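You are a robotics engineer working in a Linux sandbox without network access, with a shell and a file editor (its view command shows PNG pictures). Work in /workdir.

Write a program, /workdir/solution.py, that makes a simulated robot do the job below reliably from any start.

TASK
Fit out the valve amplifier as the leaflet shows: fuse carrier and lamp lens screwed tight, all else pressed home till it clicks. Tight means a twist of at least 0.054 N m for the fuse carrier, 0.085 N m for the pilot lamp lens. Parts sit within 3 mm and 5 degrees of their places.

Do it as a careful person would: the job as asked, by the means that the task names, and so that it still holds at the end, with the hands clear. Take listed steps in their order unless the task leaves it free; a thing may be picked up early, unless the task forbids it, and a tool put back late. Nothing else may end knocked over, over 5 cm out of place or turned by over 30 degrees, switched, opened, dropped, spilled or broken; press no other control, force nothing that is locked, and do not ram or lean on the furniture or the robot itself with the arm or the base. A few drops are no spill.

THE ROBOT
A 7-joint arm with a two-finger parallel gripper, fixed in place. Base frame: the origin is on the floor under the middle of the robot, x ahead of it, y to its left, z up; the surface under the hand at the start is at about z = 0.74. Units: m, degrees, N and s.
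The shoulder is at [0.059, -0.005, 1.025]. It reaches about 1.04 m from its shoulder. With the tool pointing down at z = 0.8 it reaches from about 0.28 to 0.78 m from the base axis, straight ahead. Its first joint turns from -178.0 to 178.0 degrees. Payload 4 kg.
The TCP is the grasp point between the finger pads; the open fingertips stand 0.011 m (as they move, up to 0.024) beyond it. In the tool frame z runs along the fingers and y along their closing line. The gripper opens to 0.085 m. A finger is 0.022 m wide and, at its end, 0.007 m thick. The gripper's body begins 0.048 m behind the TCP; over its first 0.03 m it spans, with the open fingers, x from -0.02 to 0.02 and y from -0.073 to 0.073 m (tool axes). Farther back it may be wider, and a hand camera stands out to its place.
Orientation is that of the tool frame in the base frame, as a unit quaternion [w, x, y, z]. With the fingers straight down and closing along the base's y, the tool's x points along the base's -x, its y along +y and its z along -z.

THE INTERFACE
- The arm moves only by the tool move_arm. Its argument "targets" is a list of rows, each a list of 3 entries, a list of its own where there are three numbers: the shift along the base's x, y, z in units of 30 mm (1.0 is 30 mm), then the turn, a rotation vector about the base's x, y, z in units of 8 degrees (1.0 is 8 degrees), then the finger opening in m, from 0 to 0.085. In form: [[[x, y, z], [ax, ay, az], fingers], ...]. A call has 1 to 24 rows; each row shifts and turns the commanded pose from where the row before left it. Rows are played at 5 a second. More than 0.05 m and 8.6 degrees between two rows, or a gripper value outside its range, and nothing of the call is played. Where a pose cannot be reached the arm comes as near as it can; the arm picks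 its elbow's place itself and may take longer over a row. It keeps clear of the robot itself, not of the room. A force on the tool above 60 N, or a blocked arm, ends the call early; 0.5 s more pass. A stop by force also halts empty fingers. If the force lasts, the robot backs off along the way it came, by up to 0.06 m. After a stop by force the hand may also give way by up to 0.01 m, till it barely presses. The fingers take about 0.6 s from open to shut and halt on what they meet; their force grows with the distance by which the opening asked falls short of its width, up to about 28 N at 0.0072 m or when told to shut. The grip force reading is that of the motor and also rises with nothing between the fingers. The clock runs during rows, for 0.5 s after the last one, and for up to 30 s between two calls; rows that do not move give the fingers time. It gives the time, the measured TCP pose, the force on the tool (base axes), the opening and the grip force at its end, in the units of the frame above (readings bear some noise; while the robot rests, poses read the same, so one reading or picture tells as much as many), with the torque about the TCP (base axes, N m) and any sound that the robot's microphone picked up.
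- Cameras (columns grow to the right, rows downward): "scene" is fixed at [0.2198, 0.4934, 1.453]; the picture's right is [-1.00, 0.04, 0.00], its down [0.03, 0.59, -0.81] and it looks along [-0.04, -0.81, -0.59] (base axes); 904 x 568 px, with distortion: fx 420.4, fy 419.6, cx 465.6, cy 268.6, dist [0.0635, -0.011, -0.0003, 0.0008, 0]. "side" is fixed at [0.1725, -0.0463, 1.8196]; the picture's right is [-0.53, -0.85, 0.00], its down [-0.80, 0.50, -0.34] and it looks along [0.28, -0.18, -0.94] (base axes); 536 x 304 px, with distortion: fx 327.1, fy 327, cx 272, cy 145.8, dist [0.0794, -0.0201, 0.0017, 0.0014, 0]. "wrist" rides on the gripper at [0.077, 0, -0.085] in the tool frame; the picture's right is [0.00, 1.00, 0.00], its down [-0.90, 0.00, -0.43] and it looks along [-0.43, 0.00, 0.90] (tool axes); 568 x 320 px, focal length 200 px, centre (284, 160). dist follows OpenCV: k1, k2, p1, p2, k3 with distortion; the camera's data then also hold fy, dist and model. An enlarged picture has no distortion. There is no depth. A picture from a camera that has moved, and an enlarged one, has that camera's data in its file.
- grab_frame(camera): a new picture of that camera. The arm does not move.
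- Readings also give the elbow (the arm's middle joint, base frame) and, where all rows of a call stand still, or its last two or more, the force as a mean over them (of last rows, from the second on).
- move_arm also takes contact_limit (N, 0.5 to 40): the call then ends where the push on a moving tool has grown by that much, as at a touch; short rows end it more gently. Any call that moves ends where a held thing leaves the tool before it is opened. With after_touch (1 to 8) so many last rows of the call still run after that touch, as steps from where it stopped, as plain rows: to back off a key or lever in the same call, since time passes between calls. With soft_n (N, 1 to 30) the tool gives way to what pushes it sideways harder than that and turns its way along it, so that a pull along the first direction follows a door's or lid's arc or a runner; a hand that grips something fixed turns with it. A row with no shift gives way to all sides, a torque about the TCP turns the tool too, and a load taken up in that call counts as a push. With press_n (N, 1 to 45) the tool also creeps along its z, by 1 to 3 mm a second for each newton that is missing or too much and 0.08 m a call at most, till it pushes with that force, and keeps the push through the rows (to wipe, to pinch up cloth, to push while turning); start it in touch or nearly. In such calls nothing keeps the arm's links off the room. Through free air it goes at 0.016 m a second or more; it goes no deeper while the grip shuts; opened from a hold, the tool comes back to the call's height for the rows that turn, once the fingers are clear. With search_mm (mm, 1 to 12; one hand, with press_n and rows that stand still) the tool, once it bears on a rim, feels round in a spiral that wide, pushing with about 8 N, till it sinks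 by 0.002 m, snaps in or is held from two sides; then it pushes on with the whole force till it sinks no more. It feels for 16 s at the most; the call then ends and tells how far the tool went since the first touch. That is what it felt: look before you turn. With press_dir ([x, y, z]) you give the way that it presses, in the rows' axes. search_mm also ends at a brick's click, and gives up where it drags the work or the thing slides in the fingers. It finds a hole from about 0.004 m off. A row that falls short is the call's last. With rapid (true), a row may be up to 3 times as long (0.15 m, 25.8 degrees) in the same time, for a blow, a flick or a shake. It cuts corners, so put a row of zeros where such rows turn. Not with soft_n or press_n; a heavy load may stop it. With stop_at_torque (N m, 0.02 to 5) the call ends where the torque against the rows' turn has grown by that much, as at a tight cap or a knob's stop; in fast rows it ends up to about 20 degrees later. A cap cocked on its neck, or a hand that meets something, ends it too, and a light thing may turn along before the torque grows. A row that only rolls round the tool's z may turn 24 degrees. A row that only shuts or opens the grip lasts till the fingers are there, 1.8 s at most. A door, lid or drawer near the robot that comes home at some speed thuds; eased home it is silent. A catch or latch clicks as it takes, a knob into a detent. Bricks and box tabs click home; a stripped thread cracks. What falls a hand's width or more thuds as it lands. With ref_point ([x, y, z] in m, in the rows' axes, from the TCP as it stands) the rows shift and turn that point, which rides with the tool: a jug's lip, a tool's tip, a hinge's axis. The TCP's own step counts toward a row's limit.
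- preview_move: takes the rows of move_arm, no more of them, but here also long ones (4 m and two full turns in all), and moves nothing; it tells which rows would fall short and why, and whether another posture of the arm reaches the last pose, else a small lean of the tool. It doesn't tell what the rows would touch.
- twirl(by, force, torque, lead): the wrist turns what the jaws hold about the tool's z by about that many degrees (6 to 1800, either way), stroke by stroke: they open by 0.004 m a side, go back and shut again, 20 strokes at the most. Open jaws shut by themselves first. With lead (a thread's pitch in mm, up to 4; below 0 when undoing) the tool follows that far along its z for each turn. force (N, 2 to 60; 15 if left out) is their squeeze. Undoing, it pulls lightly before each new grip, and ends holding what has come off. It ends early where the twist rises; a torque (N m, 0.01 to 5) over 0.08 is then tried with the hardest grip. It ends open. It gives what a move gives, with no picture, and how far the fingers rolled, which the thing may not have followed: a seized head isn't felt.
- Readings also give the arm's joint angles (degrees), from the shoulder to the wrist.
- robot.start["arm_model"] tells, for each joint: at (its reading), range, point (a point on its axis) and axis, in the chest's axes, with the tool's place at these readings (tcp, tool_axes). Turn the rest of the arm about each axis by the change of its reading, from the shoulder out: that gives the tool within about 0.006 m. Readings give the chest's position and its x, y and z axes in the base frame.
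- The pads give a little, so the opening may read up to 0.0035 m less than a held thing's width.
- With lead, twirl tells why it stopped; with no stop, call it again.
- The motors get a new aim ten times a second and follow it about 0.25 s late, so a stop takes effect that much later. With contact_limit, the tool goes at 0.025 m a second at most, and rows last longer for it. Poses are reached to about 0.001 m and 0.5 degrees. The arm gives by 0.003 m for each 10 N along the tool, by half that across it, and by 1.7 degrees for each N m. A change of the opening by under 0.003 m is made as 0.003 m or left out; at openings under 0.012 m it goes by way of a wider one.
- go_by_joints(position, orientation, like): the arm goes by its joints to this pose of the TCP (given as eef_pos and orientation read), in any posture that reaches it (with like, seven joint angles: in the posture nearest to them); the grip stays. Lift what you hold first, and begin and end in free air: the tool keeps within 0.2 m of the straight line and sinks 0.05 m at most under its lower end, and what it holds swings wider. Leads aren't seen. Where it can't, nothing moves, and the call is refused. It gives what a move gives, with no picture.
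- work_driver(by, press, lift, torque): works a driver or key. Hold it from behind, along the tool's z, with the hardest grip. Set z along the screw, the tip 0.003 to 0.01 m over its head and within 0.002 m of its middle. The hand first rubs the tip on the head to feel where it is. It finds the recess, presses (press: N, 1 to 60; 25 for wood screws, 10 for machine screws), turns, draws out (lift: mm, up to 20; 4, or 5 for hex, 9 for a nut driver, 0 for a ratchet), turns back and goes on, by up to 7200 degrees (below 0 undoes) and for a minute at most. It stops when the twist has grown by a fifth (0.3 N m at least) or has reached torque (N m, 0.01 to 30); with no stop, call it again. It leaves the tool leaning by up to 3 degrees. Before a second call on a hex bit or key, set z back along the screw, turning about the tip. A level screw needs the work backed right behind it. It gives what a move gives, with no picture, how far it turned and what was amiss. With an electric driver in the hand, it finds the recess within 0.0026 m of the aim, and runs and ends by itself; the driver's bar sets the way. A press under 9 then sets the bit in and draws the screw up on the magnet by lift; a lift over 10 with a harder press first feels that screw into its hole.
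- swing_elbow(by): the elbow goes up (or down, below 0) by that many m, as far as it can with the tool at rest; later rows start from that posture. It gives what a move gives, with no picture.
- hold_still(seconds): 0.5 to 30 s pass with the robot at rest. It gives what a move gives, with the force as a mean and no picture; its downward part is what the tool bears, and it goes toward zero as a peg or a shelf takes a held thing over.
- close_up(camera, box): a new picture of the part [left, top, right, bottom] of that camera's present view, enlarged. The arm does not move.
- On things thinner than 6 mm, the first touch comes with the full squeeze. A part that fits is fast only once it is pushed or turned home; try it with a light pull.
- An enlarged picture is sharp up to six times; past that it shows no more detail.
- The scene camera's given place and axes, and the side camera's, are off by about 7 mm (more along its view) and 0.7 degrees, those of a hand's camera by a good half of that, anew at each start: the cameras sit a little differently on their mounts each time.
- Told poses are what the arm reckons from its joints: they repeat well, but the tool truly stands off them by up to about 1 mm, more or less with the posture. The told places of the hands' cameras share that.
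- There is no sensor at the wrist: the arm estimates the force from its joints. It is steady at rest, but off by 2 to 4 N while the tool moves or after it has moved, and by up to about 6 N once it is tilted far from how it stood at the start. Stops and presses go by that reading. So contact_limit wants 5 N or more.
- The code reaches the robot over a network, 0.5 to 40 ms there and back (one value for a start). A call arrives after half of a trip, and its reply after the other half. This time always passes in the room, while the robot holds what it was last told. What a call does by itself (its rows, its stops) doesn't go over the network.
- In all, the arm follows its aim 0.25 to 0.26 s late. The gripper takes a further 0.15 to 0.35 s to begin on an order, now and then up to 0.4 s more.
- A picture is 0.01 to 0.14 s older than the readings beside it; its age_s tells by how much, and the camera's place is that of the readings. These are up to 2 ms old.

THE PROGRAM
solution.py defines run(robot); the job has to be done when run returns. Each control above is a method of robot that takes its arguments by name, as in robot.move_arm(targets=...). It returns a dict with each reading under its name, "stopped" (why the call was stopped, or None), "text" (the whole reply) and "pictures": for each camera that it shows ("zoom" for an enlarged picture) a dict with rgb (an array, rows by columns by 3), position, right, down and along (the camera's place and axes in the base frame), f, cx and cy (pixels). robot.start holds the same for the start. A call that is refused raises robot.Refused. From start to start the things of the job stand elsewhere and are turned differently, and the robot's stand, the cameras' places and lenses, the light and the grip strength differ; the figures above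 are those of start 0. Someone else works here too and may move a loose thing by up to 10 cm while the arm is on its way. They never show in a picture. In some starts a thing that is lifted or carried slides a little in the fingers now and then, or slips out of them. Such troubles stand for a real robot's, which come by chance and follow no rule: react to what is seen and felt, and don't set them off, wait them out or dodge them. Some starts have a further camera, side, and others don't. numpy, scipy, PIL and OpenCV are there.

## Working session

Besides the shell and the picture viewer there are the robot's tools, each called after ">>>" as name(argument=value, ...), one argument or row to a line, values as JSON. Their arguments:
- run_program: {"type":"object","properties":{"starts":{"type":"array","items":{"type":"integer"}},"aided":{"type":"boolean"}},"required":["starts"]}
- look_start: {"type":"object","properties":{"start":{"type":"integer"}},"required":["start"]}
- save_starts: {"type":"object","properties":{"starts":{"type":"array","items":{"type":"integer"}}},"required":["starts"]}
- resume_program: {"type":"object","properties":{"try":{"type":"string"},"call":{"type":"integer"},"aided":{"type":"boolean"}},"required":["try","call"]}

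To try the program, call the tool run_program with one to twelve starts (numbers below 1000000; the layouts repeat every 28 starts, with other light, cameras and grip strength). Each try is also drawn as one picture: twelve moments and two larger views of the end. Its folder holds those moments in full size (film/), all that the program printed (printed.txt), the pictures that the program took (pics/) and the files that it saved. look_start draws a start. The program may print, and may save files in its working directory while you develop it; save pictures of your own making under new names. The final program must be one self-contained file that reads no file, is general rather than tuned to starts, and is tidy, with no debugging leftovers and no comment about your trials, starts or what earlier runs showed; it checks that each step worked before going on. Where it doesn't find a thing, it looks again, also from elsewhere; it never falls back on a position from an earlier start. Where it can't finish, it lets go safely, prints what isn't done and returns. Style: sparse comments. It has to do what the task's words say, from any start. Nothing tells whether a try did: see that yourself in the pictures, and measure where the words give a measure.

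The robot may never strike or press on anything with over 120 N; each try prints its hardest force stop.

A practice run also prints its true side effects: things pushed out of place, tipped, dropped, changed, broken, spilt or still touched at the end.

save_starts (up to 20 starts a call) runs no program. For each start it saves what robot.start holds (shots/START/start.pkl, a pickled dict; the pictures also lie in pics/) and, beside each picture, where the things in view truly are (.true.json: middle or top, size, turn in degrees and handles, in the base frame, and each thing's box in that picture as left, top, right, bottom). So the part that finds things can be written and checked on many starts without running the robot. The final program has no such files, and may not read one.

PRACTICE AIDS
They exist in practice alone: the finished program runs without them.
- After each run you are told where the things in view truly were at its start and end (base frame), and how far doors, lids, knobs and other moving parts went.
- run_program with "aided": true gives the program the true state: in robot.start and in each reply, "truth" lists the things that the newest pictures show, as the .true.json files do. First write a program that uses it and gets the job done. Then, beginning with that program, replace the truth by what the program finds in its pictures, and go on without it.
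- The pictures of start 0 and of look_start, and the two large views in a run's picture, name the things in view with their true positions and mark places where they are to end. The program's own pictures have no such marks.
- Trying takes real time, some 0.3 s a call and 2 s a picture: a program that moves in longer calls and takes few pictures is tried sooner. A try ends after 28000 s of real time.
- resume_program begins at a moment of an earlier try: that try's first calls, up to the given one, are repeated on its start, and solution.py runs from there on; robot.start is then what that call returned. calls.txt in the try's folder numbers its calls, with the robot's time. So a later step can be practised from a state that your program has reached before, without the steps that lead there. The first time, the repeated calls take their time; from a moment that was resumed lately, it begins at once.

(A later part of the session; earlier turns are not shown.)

>>> run_program(
  starts=[1,2,9,10,34,32,41,28,33,39,35,31],
  aided=true,
)

```text
start 1: the program ran to its end; ended at 1389 s after 738 calls; force stops 0; side effects: none; picture: runs/018_start1/film.png
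truly, at the start (base frame, m): valve shield middle [0.728, 0.081, 0.754], turned -147.0 degrees; small valve middle [0.812, -0.027, 0.79], turned -135.0 degrees; valve shield middle [0.764, 0.02, 0.784], turned -135.0 degrees; small valve middle [0.765, -0.074, 0.79], turned -135.0 degrees; fluted knob middle [0.16, -0.467, 0.749], turned -43.0 degrees; valve shield middle [0.55, 0.016, 0.754], turned 139.0 degrees; black-based power valve middle [0.954, -0.08, 0.755], turned 29.0 degrees; black-based power valve middle [0.676, -0.141, 0.77], turned 132.0 degrees; small valve middle [0.718, -0.12, 0.79], turned -135.0 degrees; brown-based rectifier valve middle [0.571, -0.069, 0.758], turned 153.0 degrees; fuse carrier middle [0.342, -0.653, 0.778], turned -135.0 degrees; pilot bulb middle [0.299, -0.61, 0.788], turned -135.0 degrees; fluted knob middle [0.239, -0.419, 0.749], turned -71.0 degrees; pilot lamp lens middle [0.344, -0.426, 0.769], turned 41.0 degrees; fluted knob middle [0.264, -0.394, 0.75], turned 14.0 degrees; fluted knob middle [0.33, -0.337, 0.749], turned -35.0 degrees
truly, at the end (base frame, m): valve shield middle [0.62, -0.293, 0.834], turned 118.0 degrees; small valve middle [0.583, -0.33, 0.833], turned -164.0 degrees; valve shield middle [0.657, -0.257, 0.834], turned -165.0 degrees; small valve middle [0.62, -0.293, 0.833], turned -165.0 degrees; fluted knob middle [0.579, -0.25, 0.816], turned 1.0 degrees; valve shield middle [0.584, -0.33, 0.834], turned -59.0 degrees; black-based power valve middle [0.497, -0.422, 0.838], turned 51.0 degrees; black-based power valve middle [0.544, -0.375, 0.838], turned -175.0 degrees; small valve middle [0.657, -0.257, 0.833], turned -152.0 degrees; brown-based rectifier valve middle [0.582, -0.442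, 0.845], turned 108.0 degrees; fuse carrier middle [0.542, -0.482, 0.804], turned -114.0 degrees; fluted knob middle [0.545, -0.284, 0.816], turned 4.0 degrees; pilot lamp lens middle [0.443, -0.385, 0.819], turned 35.0 degrees; fluted knob middle [0.511, -0.318, 0.816], turned 158.0 degrees; fluted knob middle [0.613, -0.216, 0.816], turned -3.0 degrees; fluted knob middle [0.477, -0.352, 0.816], turned -74.0 degrees
0 open; {'black knob, dial 4: no way to the seat of the black knob': 1}

start 2: the program ran to its end; ended at 1615 s after 769 calls; force stops 0; side effects: none; picture: runs/018_start2/film.png
truly, at the start (base frame, m): valve shield middle [0.214, 0.6, 0.784], turned -45.0 degrees; small valve middle [0.168, 0.741, 0.79], turned -45.0 degrees; valve shield middle [0.146, 0.531, 0.754], turned -89.0 degrees; small valve middle [0.215, 0.694, 0.79], turned -45.0 degrees; fluted knob middle [0.493, 0.243, 0.749], turned 156.0 degrees; valve shield middle [0.046, 0.644, 0.754], turned 104.0 degrees; black-based power valve middle [0.218, 0.791, 0.797], turned -45.0 degrees; black-based power valve middle [0.351, 0.673, 0.77], turned -133.0 degrees; small valve middle [0.262, 0.648, 0.79], turned -45.0 degrees; brown-based rectifier valve middle [0.264, 0.744, 0.804], turned -45.0 degrees; fuse carrier middle [0.77, 0.146, 0.749], turned -136.0 degrees; pilot bulb middle [0.752, 0.229, 0.788], turned -45.0 degrees; fluted knob middle [0.7, 0.075, 0.749], turned 47.0 degrees; pilot lamp lens middle [0.593, 0.13, 0.755], turned 89.0 degrees; fluted knob middle [0.55, 0.191, 0.749], turned -68.0 degrees; fluted knob middle [0.547, 0.272, 0.763], turned -109.0 degrees
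truly, at the end (base frame, m): valve shield middle [0.398, 0.586, 0.834], turned -61.0 degrees; small valve middle [0.471, 0.513, 0.833], turned -76.0 degrees; valve shield middle [0.435, 0.55, 0.834], turned -46.0 degrees; small valve middle [0.398, 0.586, 0.833], turned -61.0 degrees; fluted knob middle [0.392, 0.508, 0.816], turned -174.0 degrees; valve shield middle [0.472, 0.513, 0.834], turned -127.0 degrees; black-based power valve middle [0.517, 0.473, 0.838], turned -90.0 degrees; black-based power valve middle [0.563, 0.426, 0.838], turned -87.0 degrees; small valve middle [0.435, 0.55, 0.833], turned -60.0 degrees; brown-based rectifier valve middle [0.583, 0.511, 0.845], turned -74.0 degrees; fuse carrier middle [0.623, 0.472, 0.804], turned 73.0 degrees; fluted knob middle [0.46, 0.44, 0.816], turned 92.0 degrees; pilot lamp lens middle [0.527, 0.373, 0.819], turned 125.0 degrees; fluted knob middle [0.426, 0.474, 0.816], turned -36.0 degrees; fluted knob middle [0.494, 0.406, 0.816], turned -109.0 degrees; fluted knob middle [0.358, 0.542, 0.816], turned -1.0 degrees
0 open; {'fuse carrier, FUSE: a fuse carrier seems to have been moved': 1, 'fuse carrier, FUSE: a fuse carrier is not where it was': 1}

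start 9: the program ran to its end; ended at 1689 s after 824 calls; force stops 0; side effects: none; picture: runs/018_start9/film.png
truly, at the start (base frame, m): valve shield middle [0.629, -0.05, 0.754], turned 136.0 degrees; small valve middle [0.812, -0.027, 0.79], turned -135.0 degrees; valve shield middle [0.602, 0.014, 0.754], turned 140.0 degrees; small valve middle [0.765, -0.074, 0.79], turned -135.0 degrees; fluted knob middle [0.322, -0.291, 0.749], turned 2.0 degrees; valve shield middle [0.734, 0.107, 0.754], turned 45.0 degrees; black-based power valve middle [0.861, -0.076, 0.797], turned -135.0 degrees; black-based power valve middle [0.768, -0.17, 0.797], turned -135.0 degrees; small valve middle [0.718, -0.12, 0.79], turned -135.0 degrees; brown-based rectifier valve middle [0.815, -0.123, 0.804], turned -135.0 degrees; fuse carrier middle [0.252, -0.669, 0.749], turned 107.0 degrees; pilot bulb middle [0.299, -0.61, 0.788], turned -135.0 degrees; fluted knob middle [0.362, -0.451, 0.763], turned -43.0 degrees; pilot lamp lens middle [0.336, -0.392, 0.769], turned 30.0 degrees; fluted knob middle [0.157, -0.454, 0.749], turned 61.0 degrees; fluted knob middle [0.137, -0.519, 0.749], turned 143.0 degrees
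truly, at the end (base frame, m): valve shield middle [0.583, -0.33, 0.834], turned 49.0 degrees; small valve middle [0.583, -0.33, 0.833], turned -164.0 degrees; valve shield middle [0.657, -0.257, 0.834], turned -87.0 degrees; small valve middle [0.62, -0.293, 0.833], turned -165.0 degrees; fluted knob middle [0.579, -0.25, 0.816], turned 16.0 degrees; valve shield middle [0.62, -0.293, 0.834], turned 141.0 degrees; black-based power valve middle [0.497, -0.422, 0.838], turned -150.0 degrees; black-based power valve middle [0.544, -0.375, 0.838], turned -165.0 degrees; small valve middle [0.657, -0.257, 0.833], turned -152.0 degrees; brown-based rectifier valve middle [0.582, -0.442, 0.845], turned -165.0 degrees; fuse carrier middle [0.542, -0.481, 0.804], turned -52.0 degrees; pilot bulb middle [0.443, -0.385, 0.814], turned -105.0 degrees; fluted knob middle [0.511, -0.318, 0.816], turned -1.0 degrees; pilot lamp lens middle [0.443, -0.385, 0.819], turned 51.0 degrees; fluted knob middle [0.545, -0.284, 0.816], turned 132.0 degrees; fluted knob middle [0.477, -0.352, 0.816], turned 172.0 degrees
0 open; {'fuse carrier, FUSE: a fuse carrier is not where it was': 1, 'black knob, dial 4: the black knob slipped out': 1}

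start 10: the program ran to its end; ended at 1344 s after 665 calls; force stops 0; side effects: none; picture: runs/018_start10/film.png
truly, at the start (base frame, m): valve shield middle [0.636, -0.108, 0.784], turned -135.0 degrees; small valve middle [0.776, -0.062, 0.79], turned -135.0 degrees; valve shield middle [0.656, 0.05, 0.754], turned -155.0 degrees; small valve middle [0.73, -0.109, 0.79], turned -135.0 degrees; fluted knob middle [0.207, -0.421, 0.749], turned 48.0 degrees; valve shield middle [0.581, -0.075, 0.754], turned 6.0 degrees; black-based power valve middle [0.678, -0.226, 0.791], turned 147.0 degrees; black-based power valve middle [0.744, -0.262, 0.769], turned -73.0 degrees; small valve middle [0.683, -0.156, 0.79], turned -135.0 degrees; brown-based rectifier valve middle [0.779, -0.158, 0.804], turned -135.0 degrees; fuse carrier middle [0.306, -0.688, 0.778], turned -135.0 degrees; pilot bulb middle [0.264, -0.646, 0.788], turned -135.0 degrees; fluted knob middle [0.088, -0.525, 0.749], turned 33.0 degrees; pilot lamp lens middle [0.122, -0.598, 0.755], turned -87.0 degrees; fluted knob middle [0.239, -0.45, 0.749], turned -159.0 degrees; fluted knob middle [0.164, -0.505, 0.749], turned 111.0 degrees
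truly, at the end (base frame, m): valve shield middle [0.622, -0.292, 0.834], turned -150.0 degrees; small valve middle [0.548, -0.366, 0.833], turned -165.0 degrees; valve shield middle [0.585, -0.329, 0.834], turned -147.0 degrees; small valve middle [0.585, -0.329, 0.833], turned -151.0 degrees; fluted knob middle [0.543, -0.286, 0.816], turned 93.0 degrees; valve shield middle [0.548, -0.366, 0.834], turned 162.0 degrees; black-based power valve middle [0.509, -0.411, 0.838], turned 86.0 degrees; black-based power valve middle [0.462, -0.458, 0.838], turned -141.0 degrees; small valve middle [0.622, -0.292, 0.833], turned -151.0 degrees; brown-based rectifier valve middle [0.547, -0.477, 0.845], turned -165.0 degrees; fuse carrier middle [0.507, -0.517, 0.804], turned -97.0 degrees; fluted knob middle [0.509, -0.32, 0.816], turned 93.0 degrees; pilot lamp lens middle [0.408, -0.421, 0.819], turned -17.0 degrees; fluted knob middle [0.476, -0.354, 0.816], turned -160.0 degrees; fluted knob middle [0.577, -0.252, 0.816], turned 158.0 degrees; fluted knob middle [0.442, -0.388, 0.816], turned -112.0 degrees
0 open; {}

start 34: the program ran to its end; ended at 1644 s after 778 calls; force stops 0; side effects: none; picture: runs/018_start34/film.png
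truly, at the start (base frame, m): valve shield middle [0.652, -0.071, 0.754], turned 77.0 degrees; small valve middle [0.812, -0.098, 0.79], turned -135.0 degrees; valve shield middle [0.682, -0.026, 0.754], turned 105.0 degrees; small valve middle [0.765, -0.144, 0.79], turned -135.0 degrees; fluted knob middle [0.36, -0.537, 0.763], turned 118.0 degrees; valve shield middle [0.718, -0.097, 0.784], turned -135.0 degrees; black-based power valve middle [0.607, -0.196, 0.769], turned -29.0 degrees; black-based power valve middle [0.775, -0.301, 0.769], turned -78.0 degrees; small valve middle [0.718, -0.191, 0.79], turned -135.0 degrees; brown-based rectifier valve middle [0.815, -0.194, 0.804], turned -135.0 degrees; fuse carrier middle [0.492, -0.664, 0.763], turned -91.0 degrees; pilot bulb middle [0.299, -0.681, 0.788], turned -135.0 degrees; fluted knob middle [0.193, -0.476, 0.749], turned -120.0 degrees; pilot lamp lens middle [0.25, -0.501, 0.755], turned 31.0 degrees; fluted knob middle [0.298, -0.395, 0.749], turned -149.0 degrees; fluted knob middle [0.229, -0.451, 0.749], turned 167.0 degrees
truly, at the end (base frame, m): valve shield middle [0.583, -0.401, 0.834], turned 25.0 degrees; small valve middle [0.583, -0.401, 0.833], turned 179.0 degrees; valve shield middle [0.62, -0.364, 0.834], turned 82.0 degrees; small valve middle [0.62, -0.364, 0.833], turned -151.0 degrees; fluted knob middle [0.578, -0.321, 0.816], turned 148.0 degrees; valve shield middle [0.657, -0.328, 0.834], turned -151.0 degrees; black-based power valve middle [0.544, -0.446, 0.838], turned 140.0 degrees; black-based power valve middle [0.497, -0.493, 0.838], turned 160.0 degrees; small valve middle [0.657, -0.328, 0.833], turned -152.0 degrees; brown-based rectifier valve middle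 [0.582, -0.513, 0.845], turned -164.0 degrees; fuse carrier middle [0.542, -0.552, 0.804], turned -9.0 degrees; fluted knob middle [0.511, -0.389, 0.816], turned -89.0 degrees; pilot lamp lens middle [0.443, -0.456, 0.819], turned 53.0 degrees; fluted knob middle [0.544, -0.355, 0.816], turned -119.0 degrees; fluted knob middle [0.612, -0.287, 0.816], turned -147.0 degrees; fluted knob middle [0.477, -0.423, 0.816], turned -29.0 degrees
0 open; {'handle, left grommets: a handle seems to have been moved': 1}

start 32: the program ran to its end; ended at 1599 s after 752 calls; force stops 0; side effects: none; picture: runs/018_start32/film.png
truly, at the start (base frame, m): valve shield middle [0.621, 0.023, 0.754], turned 120.0 degrees; small valve middle [0.812, -0.027, 0.79], turned -135.0 degrees; valve shield middle [0.67, 0.061, 0.754], turned 113.0 degrees; small valve middle [0.765, -0.074, 0.79], turned -135.0 degrees; fluted knob middle [0.206, -0.467, 0.749], turned -15.0 degrees; valve shield middle [0.642, -0.009, 0.754], turned 107.0 degrees; black-based power valve middle [1.002, -0.078, 0.755], turned 158.0 degrees; black-based power valve middle [0.677, -0.154, 0.77], turned 140.0 degrees; small valve middle [0.718, -0.12, 0.79], turned -135.0 degrees; brown-based rectifier valve middle [0.815, -0.123, 0.804], turned -135.0 degrees; fuse carrier middle [0.336, -0.743, 0.749], turned -110.0 degrees; pilot bulb middle [0.299, -0.61, 0.788], turned -135.0 degrees; fluted knob middle [0.276, -0.393, 0.749], turned -42.0 degrees; pilot lamp lens middle [0.197, -0.6, 0.755], turned -1.0 degrees; fluted knob middle [0.15, -0.549, 0.749], turned 152.0 degrees; fluted knob middle [0.346, -0.416, 0.763], turned 70.0 degrees
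truly, at the end (base frame, m): valve shield middle [0.62, -0.293, 0.834], turned 156.0 degrees; small valve middle [0.584, -0.33, 0.833], turned -165.0 degrees; valve shield middle [0.657, -0.257, 0.834], turned -122.0 degrees; small valve middle [0.62, -0.293, 0.833], turned -164.0 degrees; fluted knob middle [0.545, -0.284, 0.816], turned 30.0 degrees; valve shield middle [0.584, -0.33, 0.834], turned -117.0 degrees; black-based power valve middle [0.544, -0.375, 0.838], turned -83.0 degrees; black-based power valve middle [0.497, -0.422, 0.838], turned -172.0 degrees; small valve middle [0.657, -0.256, 0.833], turned -153.0 degrees; brown-based rectifier valve middle [0.582, -0.442, 0.845], turned -164.0 degrees; fuse carrier middle [0.543, -0.481, 0.804], turned 3.0 degrees; pilot bulb middle [0.444, -0.385, 0.814], turned -105.0 degrees; fluted knob middle [0.579, -0.25, 0.816], turned -13.0 degrees; pilot lamp lens middle [0.444, -0.385, 0.819], turned 35.0 degrees; fluted knob middle [0.511, -0.318, 0.816], turned -115.0 degrees; fluted knob middle [0.477, -0.352, 0.816], turned 40.0 degrees
0 open; {'cream knob, dial 5: a cream knob seems to have been moved': 1, "power valve, right 6V6: the power valve is out of the hand's reach": 1}

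start 41: the program ran to its end; ended at 2605 s after 1056 calls; force stops 0; side effects: none; picture: runs/018_start41/film.png
truly, at the start (base frame, m): valve shield middle [0.123, 0.619, 0.754], turned 149.0 degrees; small valve middle [0.168, 0.741, 0.79], turned -45.0 degrees; valve shield middle [0.07, 0.606, 0.754], turned -139.0 degrees; small valve middle [0.215, 0.694, 0.79], turned -45.0 degrees; fluted knob middle [0.517, 0.163, 0.749], turned -74.0 degrees; valve shield middle [0.052, 0.693, 0.754], turned -110.0 degrees; black-based power valve middle [0.369, 0.711, 0.769], turned 169.0 degrees; black-based power valve middle [0.409, 0.755, 0.769], turned -169.0 degrees; small valve middle [0.262, 0.648, 0.79], turned -45.0 degrees; brown-based rectifier valve middle [0.216, 0.518, 0.762], turned 166.0 degrees; fuse carrier middle [0.816, 0.202, 0.749], turned -4.0 degrees; pilot bulb middle [0.752, 0.228, 0.788], turned -45.0 degrees; fluted knob middle [0.488, 0.202, 0.749], turned -114.0 degrees; pilot lamp lens middle [0.53, 0.22, 0.755], turned -35.0 degrees; fluted knob middle [0.593, 0.119, 0.749], turned -78.0 degrees; fluted knob middle [0.63, 0.059, 0.749], turned -104.0 degrees
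truly, at the end (base frame, m): valve shield middle [0.123, 0.619, 0.754], turned 149.0 degrees; small valve middle [0.168, 0.741, 0.79], turned -45.0 degrees; valve shield middle [0.07, 0.606, 0.754], turned -139.0 degrees; small valve middle [0.215, 0.694, 0.79], turned -45.0 degrees; fluted knob middle [0.48, 0.449, 0.813], turned -86.0 degrees; valve shield middle [0.052, 0.693, 0.754], turned -110.0 degrees; black-based power valve middle [0.369, 0.711, 0.769], turned 169.0 degrees; black-based power valve middle [0.409, 0.755, 0.769], turned -169.0 degrees; small valve middle [0.262, 0.648, 0.79], turned -45.0 degrees; brown-based rectifier valve middle [0.217, 0.517, 0.761], turned 168.0 degrees; fuse carrier middle [0.693, 0.549, 0.762], turned 159.0 degrees; fluted knob middle [0.426, 0.474, 0.816], turned -100.0 degrees; pilot lamp lens middle [0.527, 0.373, 0.819], turned -21.0 degrees; fluted knob middle [0.392, 0.508, 0.816], turned -33.0 degrees; fluted knob middle [0.358, 0.542, 0.816], turned -45.0 degrees; fluted knob middle [0.508, 0.302, 0.763], turned -48.0 degrees
   ~~~~~^^^^^^^^^^^^^^^^^^^^^^^^^^^^^^^^^^^^^^^^^^^^^^^^^^^
  File "<string>", line 11, in print
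<run_path>.Abort: same

14 open; {'fuse carrier, FUSE: it does not get tight': 1, 'fuse carrier, FUSE: a fuse carrier is not where it was': 3, 'fuse carrier, FUSE: the fingers missed the fuse carrier': 3, "fuse carrier, FUSE: the fuse carrier is out of the hand's reach": 1, 'fuse carrier, FUSE: no room to turn it': 1, "black knob, dial 4: the black knob is out of the hand's reach": 4, 'black knob, dial 4: it does not stand in its seat': 1}

start 28: the program did not end by itself; ended at 853 s after 325 calls; force stops 0; side effects: none; picture: runs/018_start28/film.png
truly, at the start (base frame, m): valve shield middle [0.677, 0.015, 0.754], turned 132.0 degrees; small valve middle [0.812, -0.027, 0.79], turned -135.0 degrees; valve shield middle [0.629, -0.002, 0.754], turned 106.0 degrees; small valve middle [0.765, -0.074, 0.79], turned -135.0 degrees; fluted knob middle [0.349, -0.325, 0.749], turned 139.0 degrees; valve shield middle [0.819, 0.045, 0.763], turned 70.0 degrees; black-based power valve middle [0.823, -0.266, 0.769], turned -118.0 degrees; black-based power valve middle [0.778, -0.226, 0.769], turned -56.0 degrees; small valve middle [0.718, -0.12, 0.79], turned -135.0 degrees; brown-based rectifier valve middle [0.815, -0.123, 0.804], turned -135.0 degrees; fuse carrier middle [0.273, -0.652, 0.756], turned -41.0 degrees; pilot bulb middle [0.299, -0.61, 0.788], turned -135.0 degrees; fluted knob middle [0.169, -0.487, 0.749], turned -92.0 degrees; pilot lamp lens middle [0.214, -0.525, 0.769], turned -135.0 degrees; fluted knob middle [0.147, -0.557, 0.749], turned 1.0 degrees; fluted knob middle [0.238, -0.409, 0.749], turned -51.0 degrees
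truly, at the end (base frame, m): valve shield middle [0.677, 0.015, 0.754], turned 132.0 degrees; small valve middle [0.812, -0.027, 0.79], turned -135.0 degrees; valve shield middle [0.629, -0.002, 0.754], turned 106.0 degrees; small valve middle [0.765, -0.074, 0.79], turned -135.0 degrees; fluted knob middle [0.349, -0.325, 0.749], turned 139.0 degrees; valve shield middle [0.819, 0.046, 0.763], turned 70.0 degrees; black-based power valve middle [0.823, -0.266, 0.769], turned -118.0 degrees; black-based power valve middle [0.778, -0.226, 0.769], turned -56.0 degrees; small valve middle [0.718, -0.12, 0.79], turned -135.0 degrees; brown-based rectifier valve middle [0.815, -0.123, 0.804], turned -135.0 degrees; fuse carrier middle [0.273, -0.652, 0.756], turned -41.0 degrees; pilot bulb middle [0.443, -0.385, 0.814], turned -107.0 degrees; fluted knob middle [0.552, -0.5, 0.816], turned 160.0 degrees; pilot lamp lens middle [0.214, -0.525, 0.769], turned -135.0 degrees; fluted knob middle [0.147, -0.557, 0.749], turned 1.0 degrees; fluted knob middle [0.238, -0.409, 0.749], turned -51.0 degrees

start 33: the program ran to its end; ended at 2283 s after 1080 calls; force stops 0; side effects: none; picture: runs/018_start33/film.png
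truly, at the start (base frame, m): valve shield middle [0.621, 0.005, 0.754], turned -153.0 degrees; small valve middle [0.776, -0.062, 0.79], turned -135.0 degrees; valve shield middle [0.645, 0.093, 0.754], turned 116.0 degrees; small valve middle [0.73, -0.109, 0.79], turned -135.0 degrees; fluted knob middle [0.201, -0.412, 0.749], turned -43.0 degrees; valve shield middle [0.575, -0.053, 0.754], turned -11.0 degrees; black-based power valve middle [0.826, -0.112, 0.797], turned -135.0 degrees; black-based power valve middle [0.557, -0.127, 0.755], turned 153.0 degrees; small valve middle [0.683, -0.156, 0.79], turned -135.0 degrees; brown-based rectifier valve middle [0.779, -0.158, 0.804], turned -135.0 degrees; fuse carrier middle [0.241, -0.723, 0.749], turned 16.0 degrees; pilot bulb middle [0.264, -0.646, 0.788], turned -135.0 degrees; fluted knob middle [0.111, -0.582, 0.749], turned -61.0 degrees; pilot lamp lens middle [0.26, -0.397, 0.755], turned -83.0 degrees; fluted knob middle [0.163, -0.455, 0.749], turned 74.0 degrees; fluted knob middle [0.161, -0.531, 0.749], turned -29.0 degrees
truly, at the end (base frame, m): valve shield middle [0.585, -0.329, 0.834], turned 35.0 degrees; small valve middle [0.548, -0.365, 0.833], turned -165.0 degrees; valve shield middle [0.548, -0.365, 0.834], turned -169.0 degrees; small valve middle [0.585, -0.329, 0.833], turned -150.0 degrees; fluted knob middle [0.543, -0.286, 0.816], turned 3.0 degrees; valve shield middle [0.622, -0.292, 0.834], turned 139.0 degrees; black-based power valve middle [0.509, -0.41, 0.838], turned -164.0 degrees; black-based power valve middle [0.462, -0.458, 0.838], turned 155.0 degrees; small valve middle [0.622, -0.292, 0.833], turned -151.0 degrees; brown-based rectifier valve middle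 [0.547, -0.477, 0.845], turned -164.0 degrees; fuse carrier middle [0.507, -0.517, 0.804], turned 57.0 degrees; fluted knob middle [0.476, -0.353, 0.816], turned 26.0 degrees; pilot lamp lens middle [0.408, -0.421, 0.819], turned -59.0 degrees; fluted knob middle [0.509, -0.32, 0.816], turned 119.0 degrees; fluted knob middle [0.442, -0.387, 0.816], turned -28.0 degrees; fluted knob middle [0.577, -0.252, 0.816], turned 58.0 degrees
0 open; {"fuse carrier, FUSE: the fuse carrier is out of the hand's reach": 1, 'valve shield, ECC83 1: a valve shield seems to have been moved': 1, 'valve shield, ECC83 2: a valve shield is not where it was': 1, 'power valve, right 6V6: the power valve slipped out': 1, 'handle, left grommets: the handle slipped out': 1, 'handle, right grommets: a handle is not where it was': 1}

start 39: the program ran to its end; ended at 1489 s after 705 calls; force stops 0; side effects: none; picture: runs/018_start39/film.png
truly, at the start (base frame, m): valve shield middle [0.615, -0.028, 0.754], turned -10.0 degrees; small valve middle [0.812, -0.027, 0.79], turned -135.0 degrees; valve shield middle [0.711, 0.127, 0.754], turned 91.0 degrees; small valve middle [0.765, -0.074, 0.79], turned -135.0 degrees; fluted knob middle [0.274, -0.405, 0.749], turned 134.0 degrees; valve shield middle [0.656, -0.095, 0.768], turned -26.0 degrees; black-based power valve middle [0.965, -0.085, 0.755], turned 32.0 degrees; black-based power valve middle [0.768, -0.17, 0.797], turned -135.0 degrees; small valve middle [0.718, -0.12, 0.79], turned -135.0 degrees; brown-based rectifier valve middle [0.815, -0.123, 0.804], turned -135.0 degrees; fuse carrier middle [0.317, -0.693, 0.757], turned -71.0 degrees; pilot bulb middle [0.299, -0.61, 0.788], turned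 -135.0 degrees; fluted knob middle [0.177, -0.425, 0.749], turned -52.0 degrees; pilot lamp lens middle [0.141, -0.511, 0.755], turned -30.0 degrees; fluted knob middle [0.209, -0.45, 0.749], turned -50.0 degrees; fluted knob middle [0.201, -0.601, 0.749], turned 180.0 degrees
truly, at the end (base frame, m): valve shield middle [0.583, -0.33, 0.834], turned 119.0 degrees; small valve middle [0.583, -0.33, 0.833], turned -164.0 degrees; valve shield middle [0.657, -0.257, 0.834], turned 138.0 degrees; small valve middle [0.657, -0.257, 0.833], turned -164.0 degrees; fluted knob middle [0.51, -0.318, 0.816], turned 154.0 degrees; valve shield middle [0.62, -0.294, 0.834], turned 146.0 degrees; black-based power valve middle [0.496, -0.422, 0.838], turned 169.0 degrees; black-based power valve middle [0.544, -0.375, 0.838], turned -164.0 degrees; small valve middle [0.62, -0.293, 0.833], turned -150.0 degrees; brown-based rectifier valve middle [0.582, -0.442, 0.845], turned -165.0 degrees; fuse carrier middle [0.542, -0.482, 0.804], turned 54.0 degrees; fluted knob middle [0.544, -0.284, 0.816], turned 11.0 degrees; pilot lamp lens middle [0.443, -0.385, 0.819], turned 7.0 degrees; fluted knob middle [0.578, -0.25, 0.816], turned -4.0 degrees; fluted knob middle [0.477, -0.352, 0.816], turned -105.0 degrees; fluted knob middle [0.612, -0.216, 0.816], turned -180.0 degrees
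0 open; {}

start 35: the program ran to its end; ended at 1725 s after 804 calls; force stops 0; side effects: none; picture: runs/018_start35/film.png
truly, at the start (base frame, m): valve shield middle [0.214, 0.6, 0.784], turned -45.0 degrees; small valve middle [0.168, 0.741, 0.79], turned -45.0 degrees; valve shield middle [0.186, 0.541, 0.754], turned -86.0 degrees; small valve middle [0.215, 0.694, 0.79], turned -45.0 degrees; fluted knob middle [0.681, 0.083, 0.749], turned -45.0 degrees; valve shield middle [0.074, 0.601, 0.754], turned -14.0 degrees; black-based power valve middle [0.264, 0.53, 0.769], turned 39.0 degrees; black-based power valve middle [0.387, 0.729, 0.769], turned 106.0 degrees; small valve middle [0.262, 0.648, 0.79], turned -45.0 degrees; brown-based rectifier valve middle [0.264, 0.744, 0.804], turned -45.0 degrees; fuse carrier middle [0.794, 0.271, 0.778], turned -45.0 degrees; pilot bulb middle [0.752, 0.229, 0.788], turned -45.0 degrees; fluted knob middle [0.497, 0.303, 0.763], turned -65.0 degrees; pilot lamp lens middle [0.503, 0.2, 0.755], turned -171.0 degrees; fluted knob middle [0.622, 0.13, 0.749], turned -143.0 degrees; fluted knob middle [0.567, 0.147, 0.749], turned 110.0 degrees
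truly, at the end (base frame, m): valve shield middle [0.399, 0.586, 0.834], turned -61.0 degrees; small valve middle [0.472, 0.512, 0.834], turned -67.0 degrees; valve shield middle [0.472, 0.513, 0.834], turned -56.0 degrees; small valve middle [0.435, 0.549, 0.833], turned -60.0 degrees; fluted knob middle [0.46, 0.44, 0.816], turned -60.0 degrees; valve shield middle [0.435, 0.549, 0.834], turned -100.0 degrees; black-based power valve middle [0.517, 0.473, 0.838], turned -158.0 degrees; black-based power valve middle [0.564, 0.426, 0.838], turned -50.0 degrees; small valve middle [0.399, 0.586, 0.833], turned -62.0 degrees; brown-based rectifier valve middle [0.584, 0.511, 0.845], turned -74.0 degrees; fuse carrier middle [0.623, 0.471, 0.804], turned -13.0 degrees; fluted knob middle [0.392, 0.508, 0.816], turned -34.0 degrees; pilot lamp lens middle [0.527, 0.372, 0.819], turned -171.0 degrees; fluted knob middle [0.426, 0.474, 0.816], turned -119.0 degrees; fluted knob middle [0.494, 0.406, 0.816], turned 138.0 degrees; fluted knob middle [0.358, 0.542, 0.816], turned -10.0 degrees
0 open; {'cream knob, dial 1: the cream knob slipped out': 1, '(press_on)': 1}

start 31: the program ran to its end; ended at 1517 s after 729 calls; force stops 0; side effects: none; picture: runs/018_start31/film.png
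truly, at the start (base frame, m): valve shield middle [0.521, -0.1, 0.754], turned -129.0 degrees; small valve middle [0.741, -0.098, 0.79], turned -135.0 degrees; valve shield middle [0.62, -0.003, 0.754], turned -37.0 degrees; small valve middle [0.694, -0.144, 0.79], turned -135.0 degrees; fluted knob middle [0.261, -0.466, 0.763], turned 92.0 degrees; valve shield middle [0.583, -0.048, 0.754], turned 2.0 degrees; black-based power valve middle [0.879, -0.138, 0.762], turned 7.0 degrees; black-based power valve middle [0.697, -0.24, 0.797], turned -135.0 degrees; small valve middle [0.648, -0.191, 0.79], turned -135.0 degrees; brown-based rectifier valve middle [0.744, -0.194, 0.804], turned -135.0 degrees; fuse carrier middle [0.204, -0.743, 0.749], turned -97.0 degrees; pilot bulb middle [0.228, -0.681, 0.788], turned -135.0 degrees; fluted knob middle [0.185, -0.499, 0.749], turned -179.0 degrees; pilot lamp lens middle [0.288, -0.426, 0.769], turned 118.0 degrees; fluted knob middle [0.117, -0.526, 0.749], turned 116.0 degrees; fluted knob middle [0.204, -0.416, 0.749], turned 98.0 degrees
truly, at the end (base frame, m): valve shield middle [0.586, -0.328, 0.834], turned 144.0 degrees; small valve middle [0.512, -0.402, 0.833], turned -168.0 degrees; valve shield middle [0.549, -0.365, 0.834], turned 158.0 degrees; small valve middle [0.549, -0.365, 0.833], turned -152.0 degrees; fluted knob middle [0.474, -0.355, 0.816], turned 109.0 degrees; valve shield middle [0.512, -0.401, 0.834], turned 159.0 degrees; black-based power valve middle [0.426, -0.493, 0.838], turned -111.0 degrees; black-based power valve middle [0.473, -0.447, 0.838], turned -165.0 degrees; small valve middle [0.585, -0.328, 0.833], turned -149.0 degrees; brown-based rectifier valve middle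 [0.511, -0.514, 0.845], turned -165.0 degrees; fuse carrier middle [0.471, -0.553, 0.804], turned 37.0 degrees; fluted knob middle [0.44, -0.389, 0.816], turned -163.0 degrees; pilot lamp lens middle [0.372, -0.456, 0.819], turned 123.0 degrees; fluted knob middle [0.508, -0.322, 0.816], turned 175.0 degrees; fluted knob middle [0.405, -0.423, 0.816], turned 126.0 degrees; fluted knob middle [0.542, -0.288, 0.816], turned -91.0 degrees
0 open; {'(press_on)': 1}
```

```bash
cd /workdir && ls && wc -l src/*.py && cat dev/S && dev/S 018 | head -80
```

```text
data
dev
pics
runs
shots
solution.py
src
start0
tmp
    78 src/a_math.py
   194 src/b_model.py
   160 src/c_arm.py
    90 src/c_world.py
   125 src/d_eyes.py
    96 src/d_move.py
   150 src/e_calib.py
    91 src/f_colour.py
   244 src/g_fit.py
   197 src/h_survey.py
   239 src/i_grasp.py
   102 src/j_scout.py
   205 src/k_hands.py
   133 src/l_main.py
  2104 total
#!/usr/bin/env python3
# summary of a batch: final errors, in-hand errors, sounds
import sys,glob,re
for d in sorted(glob.glob(f'/workdir/runs/{sys.argv[1]}*')):
    L=open(d+'/log.txt').read().split('\n'); out=[]; seat=''
    for l in L:
        if l.startswith('== seat'): seat=l.split()[2]
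        m=re.search(r'done #(\d+) err \[(.*?)\] tilt [\d.]+/(\d+)',l)
        if m:
            e=[float(x) for x in m[2].split()]; n=sum(x*x for x in e)**.5
            if n<30 and (n>1.8 or int(m[3])>2): out.append(f's{seat} done#{m[1]} {e} t{m[3]}')
        m=re.search(r'held #(\d+).*before err \[(.*?)\] tilt [\d.]+/(\d+)',l)
        if m:
            e=[float(x) for x in m[2].split()]; n=sum(x*x for x in e)**.5
            if n<30 and (n>2.5 or int(m[3])>3): out.append(f's{seat} held#{m[1]} {e} t{m[3]}')
        m=re.search(r"c(\d+) .*heard: ([^']*)",l)
        if m and m[2]!='snap': out.append(f's{seat} c{m[1]} {m[2]}')
    print(d.split('/')[-1],'search',sum('search_mm' in l for l in L),'put',sum('put at' in l for l in L),'|','; '.join(out))
018_start1 search 1 put 2 | s1 held#8 [1.4, 1.1, -0.6] t7; s14 held#62 [0.2, 0.5, 2.6] t1
018_start10 search 2 put 0 | 
018_start2 search 1 put 2 | s1 held#14 [-0.1, 0.7, 2.5] t1; s16 held#78 [0.8, -0.0, 3.8] t1
018_start28 search 0 put 2 | s0 held#4 [-0.2, 0.6, -0.6] t4
018_start31 search 4 put 0 | s0 held#4 [1.0, 2.6, -0.3] t2; s0 done#5 [2.6, 1.2, -0.1] t0; s1 done#11 [2.4, 2.0, -0.2] t0; s2 done#15 [1.9, 1.9, 0.0] t0; s4 done#23 [1.8, 2.4, -0.5] t0; s5 done#27 [1.7, 2.3, -0.5] t0; s6 done#31 [1.7, 2.2, -0.5] t0; s7 done#35 [1.6, 2.0, -0.5] t0; s8 done#39 [1.9, 1.7, -0.5] t1; s9 done#43 [2.3, 2.3, -0.5] t0; s10 done#47 [1.9, 2.2, -0.5] t1; s11 held#50 [0.1, 1.3, 2.4] t1; s11 done#52 [1.9, 1.7, 0.0] t0; s12 held#55 [1.3, 1.4, 2.6] t2; s12 done#56 [1.6, 1.6, 0.0] t0; s13 done#60 [1.9, 2.2, 0.0] t0; s15 done#68 [1.8, 1.1, -0.5] t0; s16 done#72 [2.1, 1.6, -0.5] t0
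018_start32 search 2 put 2 | s10 done#48 [-1.8, -0.2, 0.2] t1; s11 done#52 [-1.8, -1.0, 0.7] t0; s16 held#76 [-1.3, 0.6, 2.2] t1
018_start33 search 3 put 1 | s0 held#4 [-1.1, 0.4, -1.5] t4; s0 done#5 [-2.6, 0.9, 0.3] t0; s1 done#14 [-3.0, 1.0, 0.3] t0; s2 done#18 [-2.6, 0.9, 0.5] t0; s4 done#26 [-2.7, 0.2, -0.0] t0; s5 done#30 [-2.7, 0.4, -0.0] t0; s6 done#34 [-2.8, 0.6, -0.0] t0; s7 done#38 [-2.2, 1.4, -0.0] t0; s8 done#42 [-2.3, -0.1, -0.0] t0; s9 done#46 [-2.6, 0.1, -0.0] t1; s10 done#50 [-2.2, 1.0, -0.0] t1; s11 done#56 [-2.3, -0.1, 0.5] t0; s12 done#62 [-2.6, 0.1, 0.5] t0; s13 held#65 [-2.2, -0.5, 1.1] t0; s13 done#66 [-2.9, 0.3, 0.5] t0; s14 done#70 [-2.4, 0.8, -0.0] t0; s15 done#74 [-2.3, 1.7, -0.0] t1; s16 done#81 [-2.8, 0.5, -0.0] t1; s17 c813 thud
018_start34 search 2 put 3 | s0 held#4 [0.8, 1.2, -0.7] t8
018_start35 search 7 put 0 | s0 held#4 [-0.2, 2.5, -1.3] t1; s0 done#5 [2.0, 1.0, -0.1] t0; s1 done#11 [2.2, 1.1, -0.2] t0; s2 done#15 [1.2, 1.7, 0.0] t0; s4 done#26 [1.9, 1.1, -0.5] t0; s5 done#30 [1.8, 1.1, -0.5] t0; s6 done#34 [1.7, 1.1, -0.5] t0; s7 held#37 [-0.9, -0.1, 2.4] t3; s7 done#38 [1.6, 1.0, -0.5] t0; s8 done#42 [1.8, 1.8, -0.5] t1; s9 done#46 [1.5, 1.7, -0.5] t1; s10 done#50 [1.2, 1.7, -0.5] t0; s11 done#54 [1.8, 1.8, 0.0] t0; s12 done#58 [1.5, 1.7, 0.0] t0; s13 done#63 [1.9, 1.0, 0.0] t0; s15 held#70 [-0.9, 1.0, 2.6] t1; s15 done#71 [1.8, 1.4, -0.5] t0; s16 done#75 [1.3, 1.4, -0.5] t1
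018_start39 search 3 put 2 | s11 held#52 [-0.3, 0.9, 2.4] t0; s14 done#65 [0.1, -2.0, -0.5] t1
018_start41 search 0 put 8 | s1 held#10 [0.4, 0.1, -28.5] t176; s6 held#64 [1.1, 0.1, -2.2] t92
018_start9 search 3 put 1 | s16 held#77 [-0.0, -0.5, 3.2] t0
```

```bash
cd /workdir && cat src/h_survey.py
```

```text
# ---------------------------------------------------------------- finding the parts

SURVEY = ((0.36, 0.03, ((180, 35), (-90, 5), (-70, 45))),  # x, y and the (azimuth, tilt) to look from
          (0.33, -0.19, ((0, 35), (90, 25), (180, 40), (-90, 35))),
          (0.0, -0.21, ((0, 30), (-90, 30), (180, 30))),
          (-0.33, -0.19, ((0, 40), (90, 25), (-90, 35), (180, 35))),
          (-0.40, 0.05, ((-100, 45), (-60, 5), (0, 40))),
          (-0.19, 0.04, ((0, 0), (-90, 30))),
          (0.08, 0.03, ((0, 0),)))
CELL = 0.003
LEAST_SCORE = 0.18
FIELD_LOW, FIELD_CELLS = np.array([-0.64, -0.41, TABLE + 0.002]), (440, 235, 50)
DIRECTIONS = np.vstack([slant(np.arange(count) * 360 / count, np.full(count, tilt)) for tilt, count in
                        ((0, 1), (22, 8), (45, 12), (68, 18), (90, 30), (112, 18), (135, 10), (180, 1))])


def carve(views, world, known):
    """Cells that look loose from all sides, and their mean maps."""
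    nx, ny, nz = FIELD_CELLS
    votes, counts = np.zeros((2, nz, ny, nx), np.uint16)
    for view in views:
        h, w = view.room.shape
        fall = view.rays(np.stack(np.meshgrid(np.arange(w), np.arange(h)), -1))[..., 2]
        lowest = np.where((view.room > 0) & (fall < 0), (view.at[2] + fall * view.room - FIELD_LOW[2]) / CELL, 255)
        image = np.dstack([view.maps[..., 0] * 255, lowest.clip(0, 255)]).astype(np.uint8)
        lens = np.array([[view.focal[0], 0, view.centre[0]], [0, view.focal[1], view.centre[1]], [0, 0, 1]])
        for k in range(nz):
            plane = lens @ view.axes.T @ np.c_[CELL * EX, CELL * EY, FIELD_LOW + k * CELL * UP - view.at]
            loose, floor = cv2.split(cv2.warpPerspective(image, plane, (nx, ny), borderValue=(0, 255),
                                                         flags=cv2.INTER_NEAREST | cv2.WARP_INVERSE_MAP))
            seen = (floor <= k) & (plane[2, 0] * np.arange(nx) + plane[2, 1] * np.arange(ny)[:, None] > -plane[2, 2])
            votes[k] += loose * seen
            counts[k] += seen
    cells = np.argwhere((counts >= 2) & (votes > 165 * counts))[:, ::-1]
    points = FIELD_LOW + CELL * cells
    cells = cells[(world.distance(points, reach=0.005, loose=False) > MM) & (distance_to(known, points) > 0.003)]
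    points = FIELD_LOW + CELL * cells
    maps, count = np.zeros((len(cells), 4)), np.full((len(cells), 1), 0.3)
    for view in views:
        pixels, depth = view.project(points), (points - view.at) @ view.axes[:, 2]
        seen = np.flatnonzero(view.inside(pixels) & (depth > 0))
        column, row = np.round(pixels[seen]).astype(int).T
        shown = view.room[row, column] > depth[seen]
        maps[seen[shown]] += view.maps[row, column][shown]
        count[seen[shown]] += 1
    return cells, maps / count


def spread_out(middle, axis, scores, apart, count):
    """The best poses that differ in place or direction."""
    order, chosen = np.argsort(-scores), []
    while len(order) and len(chosen) < count:
        i = order[0]
        chosen.append(i)
        order = order[(np.linalg.norm(middle[order] - middle[i], axis=1) > apart) | (axis[order] @ axis[i] < 0.85)]
    return middle[chosen], axis[chosen]


def rough_poses(kind, cells, maps, world):
    """Poses whose axis runs through cells of the right colours: any way round, and standing."""
    volume = np.zeros(FIELD_CELLS, np.int32)
    volume[tuple(cells.T)] = np.arange(1, len(cells) + 1)
    heights = np.linspace(max(kind.peg * 0.6, 0.003), kind.length - 0.003, 7)
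    finish = np.array([FINISHES[kind.finishes[i - 1]] for i in np.searchsorted(kind.heights, heights)])
    value = np.vstack([np.zeros(4), maps]) @ finish[:, 1:5].T + finish[:, 0]
    anchor = 6 if kind is SHIELD else 5
    seeds = cells[(value[1:, anchor] > 0.1) & (cells.sum(1) % 2 == 0)]
    seeds = seeds[::len(seeds) // 12000 + 1]
    if not len(seeds):
        return
    scores = 0
    for k, height in enumerate(heights):
        at = seeds[:, None] + np.round(DIRECTIONS * (height - heights[anchor]) / CELL).astype(int)
        scores = scores + value[volume.ravel()[np.ravel_multi_index(at.T, FIELD_CELLS, mode="clip").T], k]
    for best in (np.argpartition(-scores, 3, 1)[:, :3], np.zeros((len(seeds), 1), int)):
        axis = DIRECTIONS[best].reshape(-1, 3)
        middle = np.repeat(FIELD_LOW + CELL * seeds, best.shape[1], 0) + axis * (kind.length / 2 - heights[anchor])
        merit = np.take_along_axis(scores, best, 1).ravel()
        order = np.argsort(-merit)
        order = order[np.unique(np.c_[middle // 0.005, axis // 0.5][order], axis=0, return_index=True)[1]]
        order = order[np.argsort(-merit[order])[:5000]]
        middle, axis, merit = middle[order], axis[order], merit[order]
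        hover, _, sink = rest_gaps(kind, middle, axis, world, spacing=kind.length / 2)
        if best.shape[1] == 1:
            merit[hover + sink > 0.003] -= 100
        middle, axis = spread_out(middle, axis, merit - 0.4 * (hover + 2 * sink) / MM, 0.006, 220 * best.shape[1])
        yield np.vstack([middle, middle]), np.vstack([axis, -axis])


def candidates(kind, cells, maps, views, world, count):
    """Likely poses of a kind of part."""
    score = resting_score(kind, views, world)
    pools = [spread_out(middle, axis, score(middle, axis), 0.012, 8 + 5 * count)
             for middle, axis in rough_poses(kind, cells, maps, world)]
    if pools:
        pools = [spread_out(*climb(score, *map(np.vstack, zip(*pools)), 0.003, 12, 5, tries=14), 0.012, 6 + 4 * count)]
    pools += [(hole[None] + UP * (kind.length / 2 + rise), UP[None])
              for hole, play in holes_for(kind) for rise in np.arange(0, play + MM, 0.006)]
    if not pools:
        return []
    return [Part.about(kind, *pose) for pose in zip(*climb(score, *map(np.vstack, zip(*pools)), 0.002, 8, 8))]


def handle_scores(handles, views):
    """Legs that stand mirror what they stand on, so they count only for a handle that lies."""
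    pieces = zip(*[handle.pieces() for handle in handles])
    bar, left, _, right, _ = (region_score(same[0].kind, *map(np.array, zip(*[(p.middle, p.axis) for p in same])), views)
                              for same in pieces)
    return np.where([handle.axis[2] > 0.9 for handle in handles], bar, 0.4 * bar + 0.3 * (left + right))


def climb_handle(handle, views):
    """The pose near this one that agrees best with the colours seen; a standing handle is left as it is."""
    chance = np.random.default_rng(0)
    for scale in np.geomspace(1, 0.15, 20) if handle.axis[2] < 0.9 else [0]:
        moves = scale * chance.normal(size=(20, 2, 3)) * (chance.random((20, 2, 3)) < 0.4)
        options = [handle] + [handle.moved(0.007 * shift, 0.15 * spin) for shift, spin in moves]
        scores = handle_scores(options, views)
        handle = replace(options[scores.argmax()], score=scores.max())
    return handle


def handle_candidates(cells, maps, views, world):
    """Handles in their holes, and handles with their bar on a steel rod that lies somewhere."""
    handles = [part for part in HOLDERS + [seat.home for seat in SEATS] if part.kind is HANDLE]
    lying = []
    for bar in candidates(BAR, cells, maps, views, world, 2):
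        for up, along in itertools.product(heading(np.arange(0, 360, 10)) @ bar.frame.T, (-0.012, 0, 0.012)):
            foot = bar.middle + along * bar.axis - BAR_HEIGHT * up
            if bar.score > LEAST_SCORE and abs(up[2]) < 0.7:
                lying.append(Part(HANDLE, foot, np.c_[np.cross(bar.axis, up), bar.axis, up]))
    if lying:
        gaps = world.distance(np.array([handle.skin(0.02) for handle in lying]), reach=0.01, loose=False).min(1)
        scores = handle_scores(lying, views) - 20 * np.abs(gaps)
        handles += [lying[i] for i in np.argsort(-scores)[:8] if scores[i] > 0.5 * LEAST_SCORE]
    return [climb_handle(handle, views) for handle in handles]


def overlap(a, b):
    """How deep two parts lie in each other."""
    balls = []
    for part in (a, b):
        rows = []
        for piece in part.pieces():
            length = piece.kind.length
            h = np.linspace(0.12, 0.88, 9) * length
            rows.append(np.c_[piece.at(h), np.minimum(piece.kind.radius_at(h), np.minimum(h, length - h))])
        balls.append(np.vstack(rows))
    a, b = balls[0][:, None], balls[1]
    return (a[..., 3] + b[:, 3] - np.linalg.norm(a[..., :3] - b[:, :3], axis=-1)).max()


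def best_set(options, wanted):
    """The choice of parts, clear of each other, that explains the most."""
    options = [part for part in options if part.score > LEAST_SCORE and part.kind in wanted]
    if not options:
        return []
    kinds = set(wanted)
    rules = [[part.kind is kind for part in options] for kind in kinds]
    for a, b in itertools.combinations(options, 2):
        if np.linalg.norm(a.middle - b.middle) < 0.1 and overlap(a, b) > 0.005:
            rules.append([part in (a, b) for part in options])
    limits = [wanted.count(kind) for kind in kinds] + [1] * (len(rules) - len(kinds))
    sizes = [sum(piece.kind.length * piece.kind.radius for piece in part.pieces()) ** 0.5 / MM for part in options]
    gains = [(part.score - 0.8 * LEAST_SCORE) * size for part, size in zip(options, sizes)]
    choice = milp(-np.array(gains), integrality=1, bounds=(0, 1), constraints=(np.array(rules, float), 0, limits))
    return [part for part, taken in zip(options, choice.x) if taken > 0.5]


def cloth_heaps(cells):
    """Cylinders that fill the rags lying on the table."""
    ground = np.zeros(FIELD_CELLS[:2], bool)
    ground[tuple(cells[cells[:, 2] == 1, :2].T)] = True
    inward = ndimage.distance_transform_edt(ndimage.binary_closing(np.pad(ground, 3, "edge"), iterations=3))[3:-3, 3:-3]
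    spots = np.argwhere(inward[::8, ::8] >= 5) * 8
    return [(FIELD_LOW + CELL * np.r_[spot, 0], UP, min(0.01 + 1.2 * CELL * inward[tuple(spot)], 0.07), 0.016)
            for spot in spots]


def find_parts(views, world, wanted, known):
    """The wanted parts that the views show, and the heaps of cloth."""
    cells, maps = carve(views, world, known)
    cloth = maps[:, 0] - maps[:, 1:].sum(1) > 0.6
    free = np.flatnonzero(~cloth)
    options = handle_candidates(cells[free], maps[free], views, world) if HANDLE in wanted else []
    found = best_set([part for part in options if part.axis[2] > 0.9], wanted)
    for kinds in ((RECTIFIER, POWER, SHIELD), (SMALL, LENS), (FUSE, BULB, CREAM_KNOB, BLACK_KNOB)):
        sure = [part for part in found if part.score > 0.35 and (part.kind.radius > 0.012 or part.axis[2] > 0.9)]
        left = free[distance_to(sure, FIELD_LOW + CELL * cells[free]) > 0.003]
        options += [part for kind in kinds if kind in wanted
                    for part in candidates(kind, cells[left], maps[left], views, world, wanted.count(kind))]
        options = [part for part in options if all(overlap(part, other) < 0.005 for other in known
                                                   if (part.kind, other.kind) not in ((LENS, BULB), (SHIELD, SMALL)))]
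        found = best_set(options, wanted)
    return found, cloth_heaps(cells[cloth])
```

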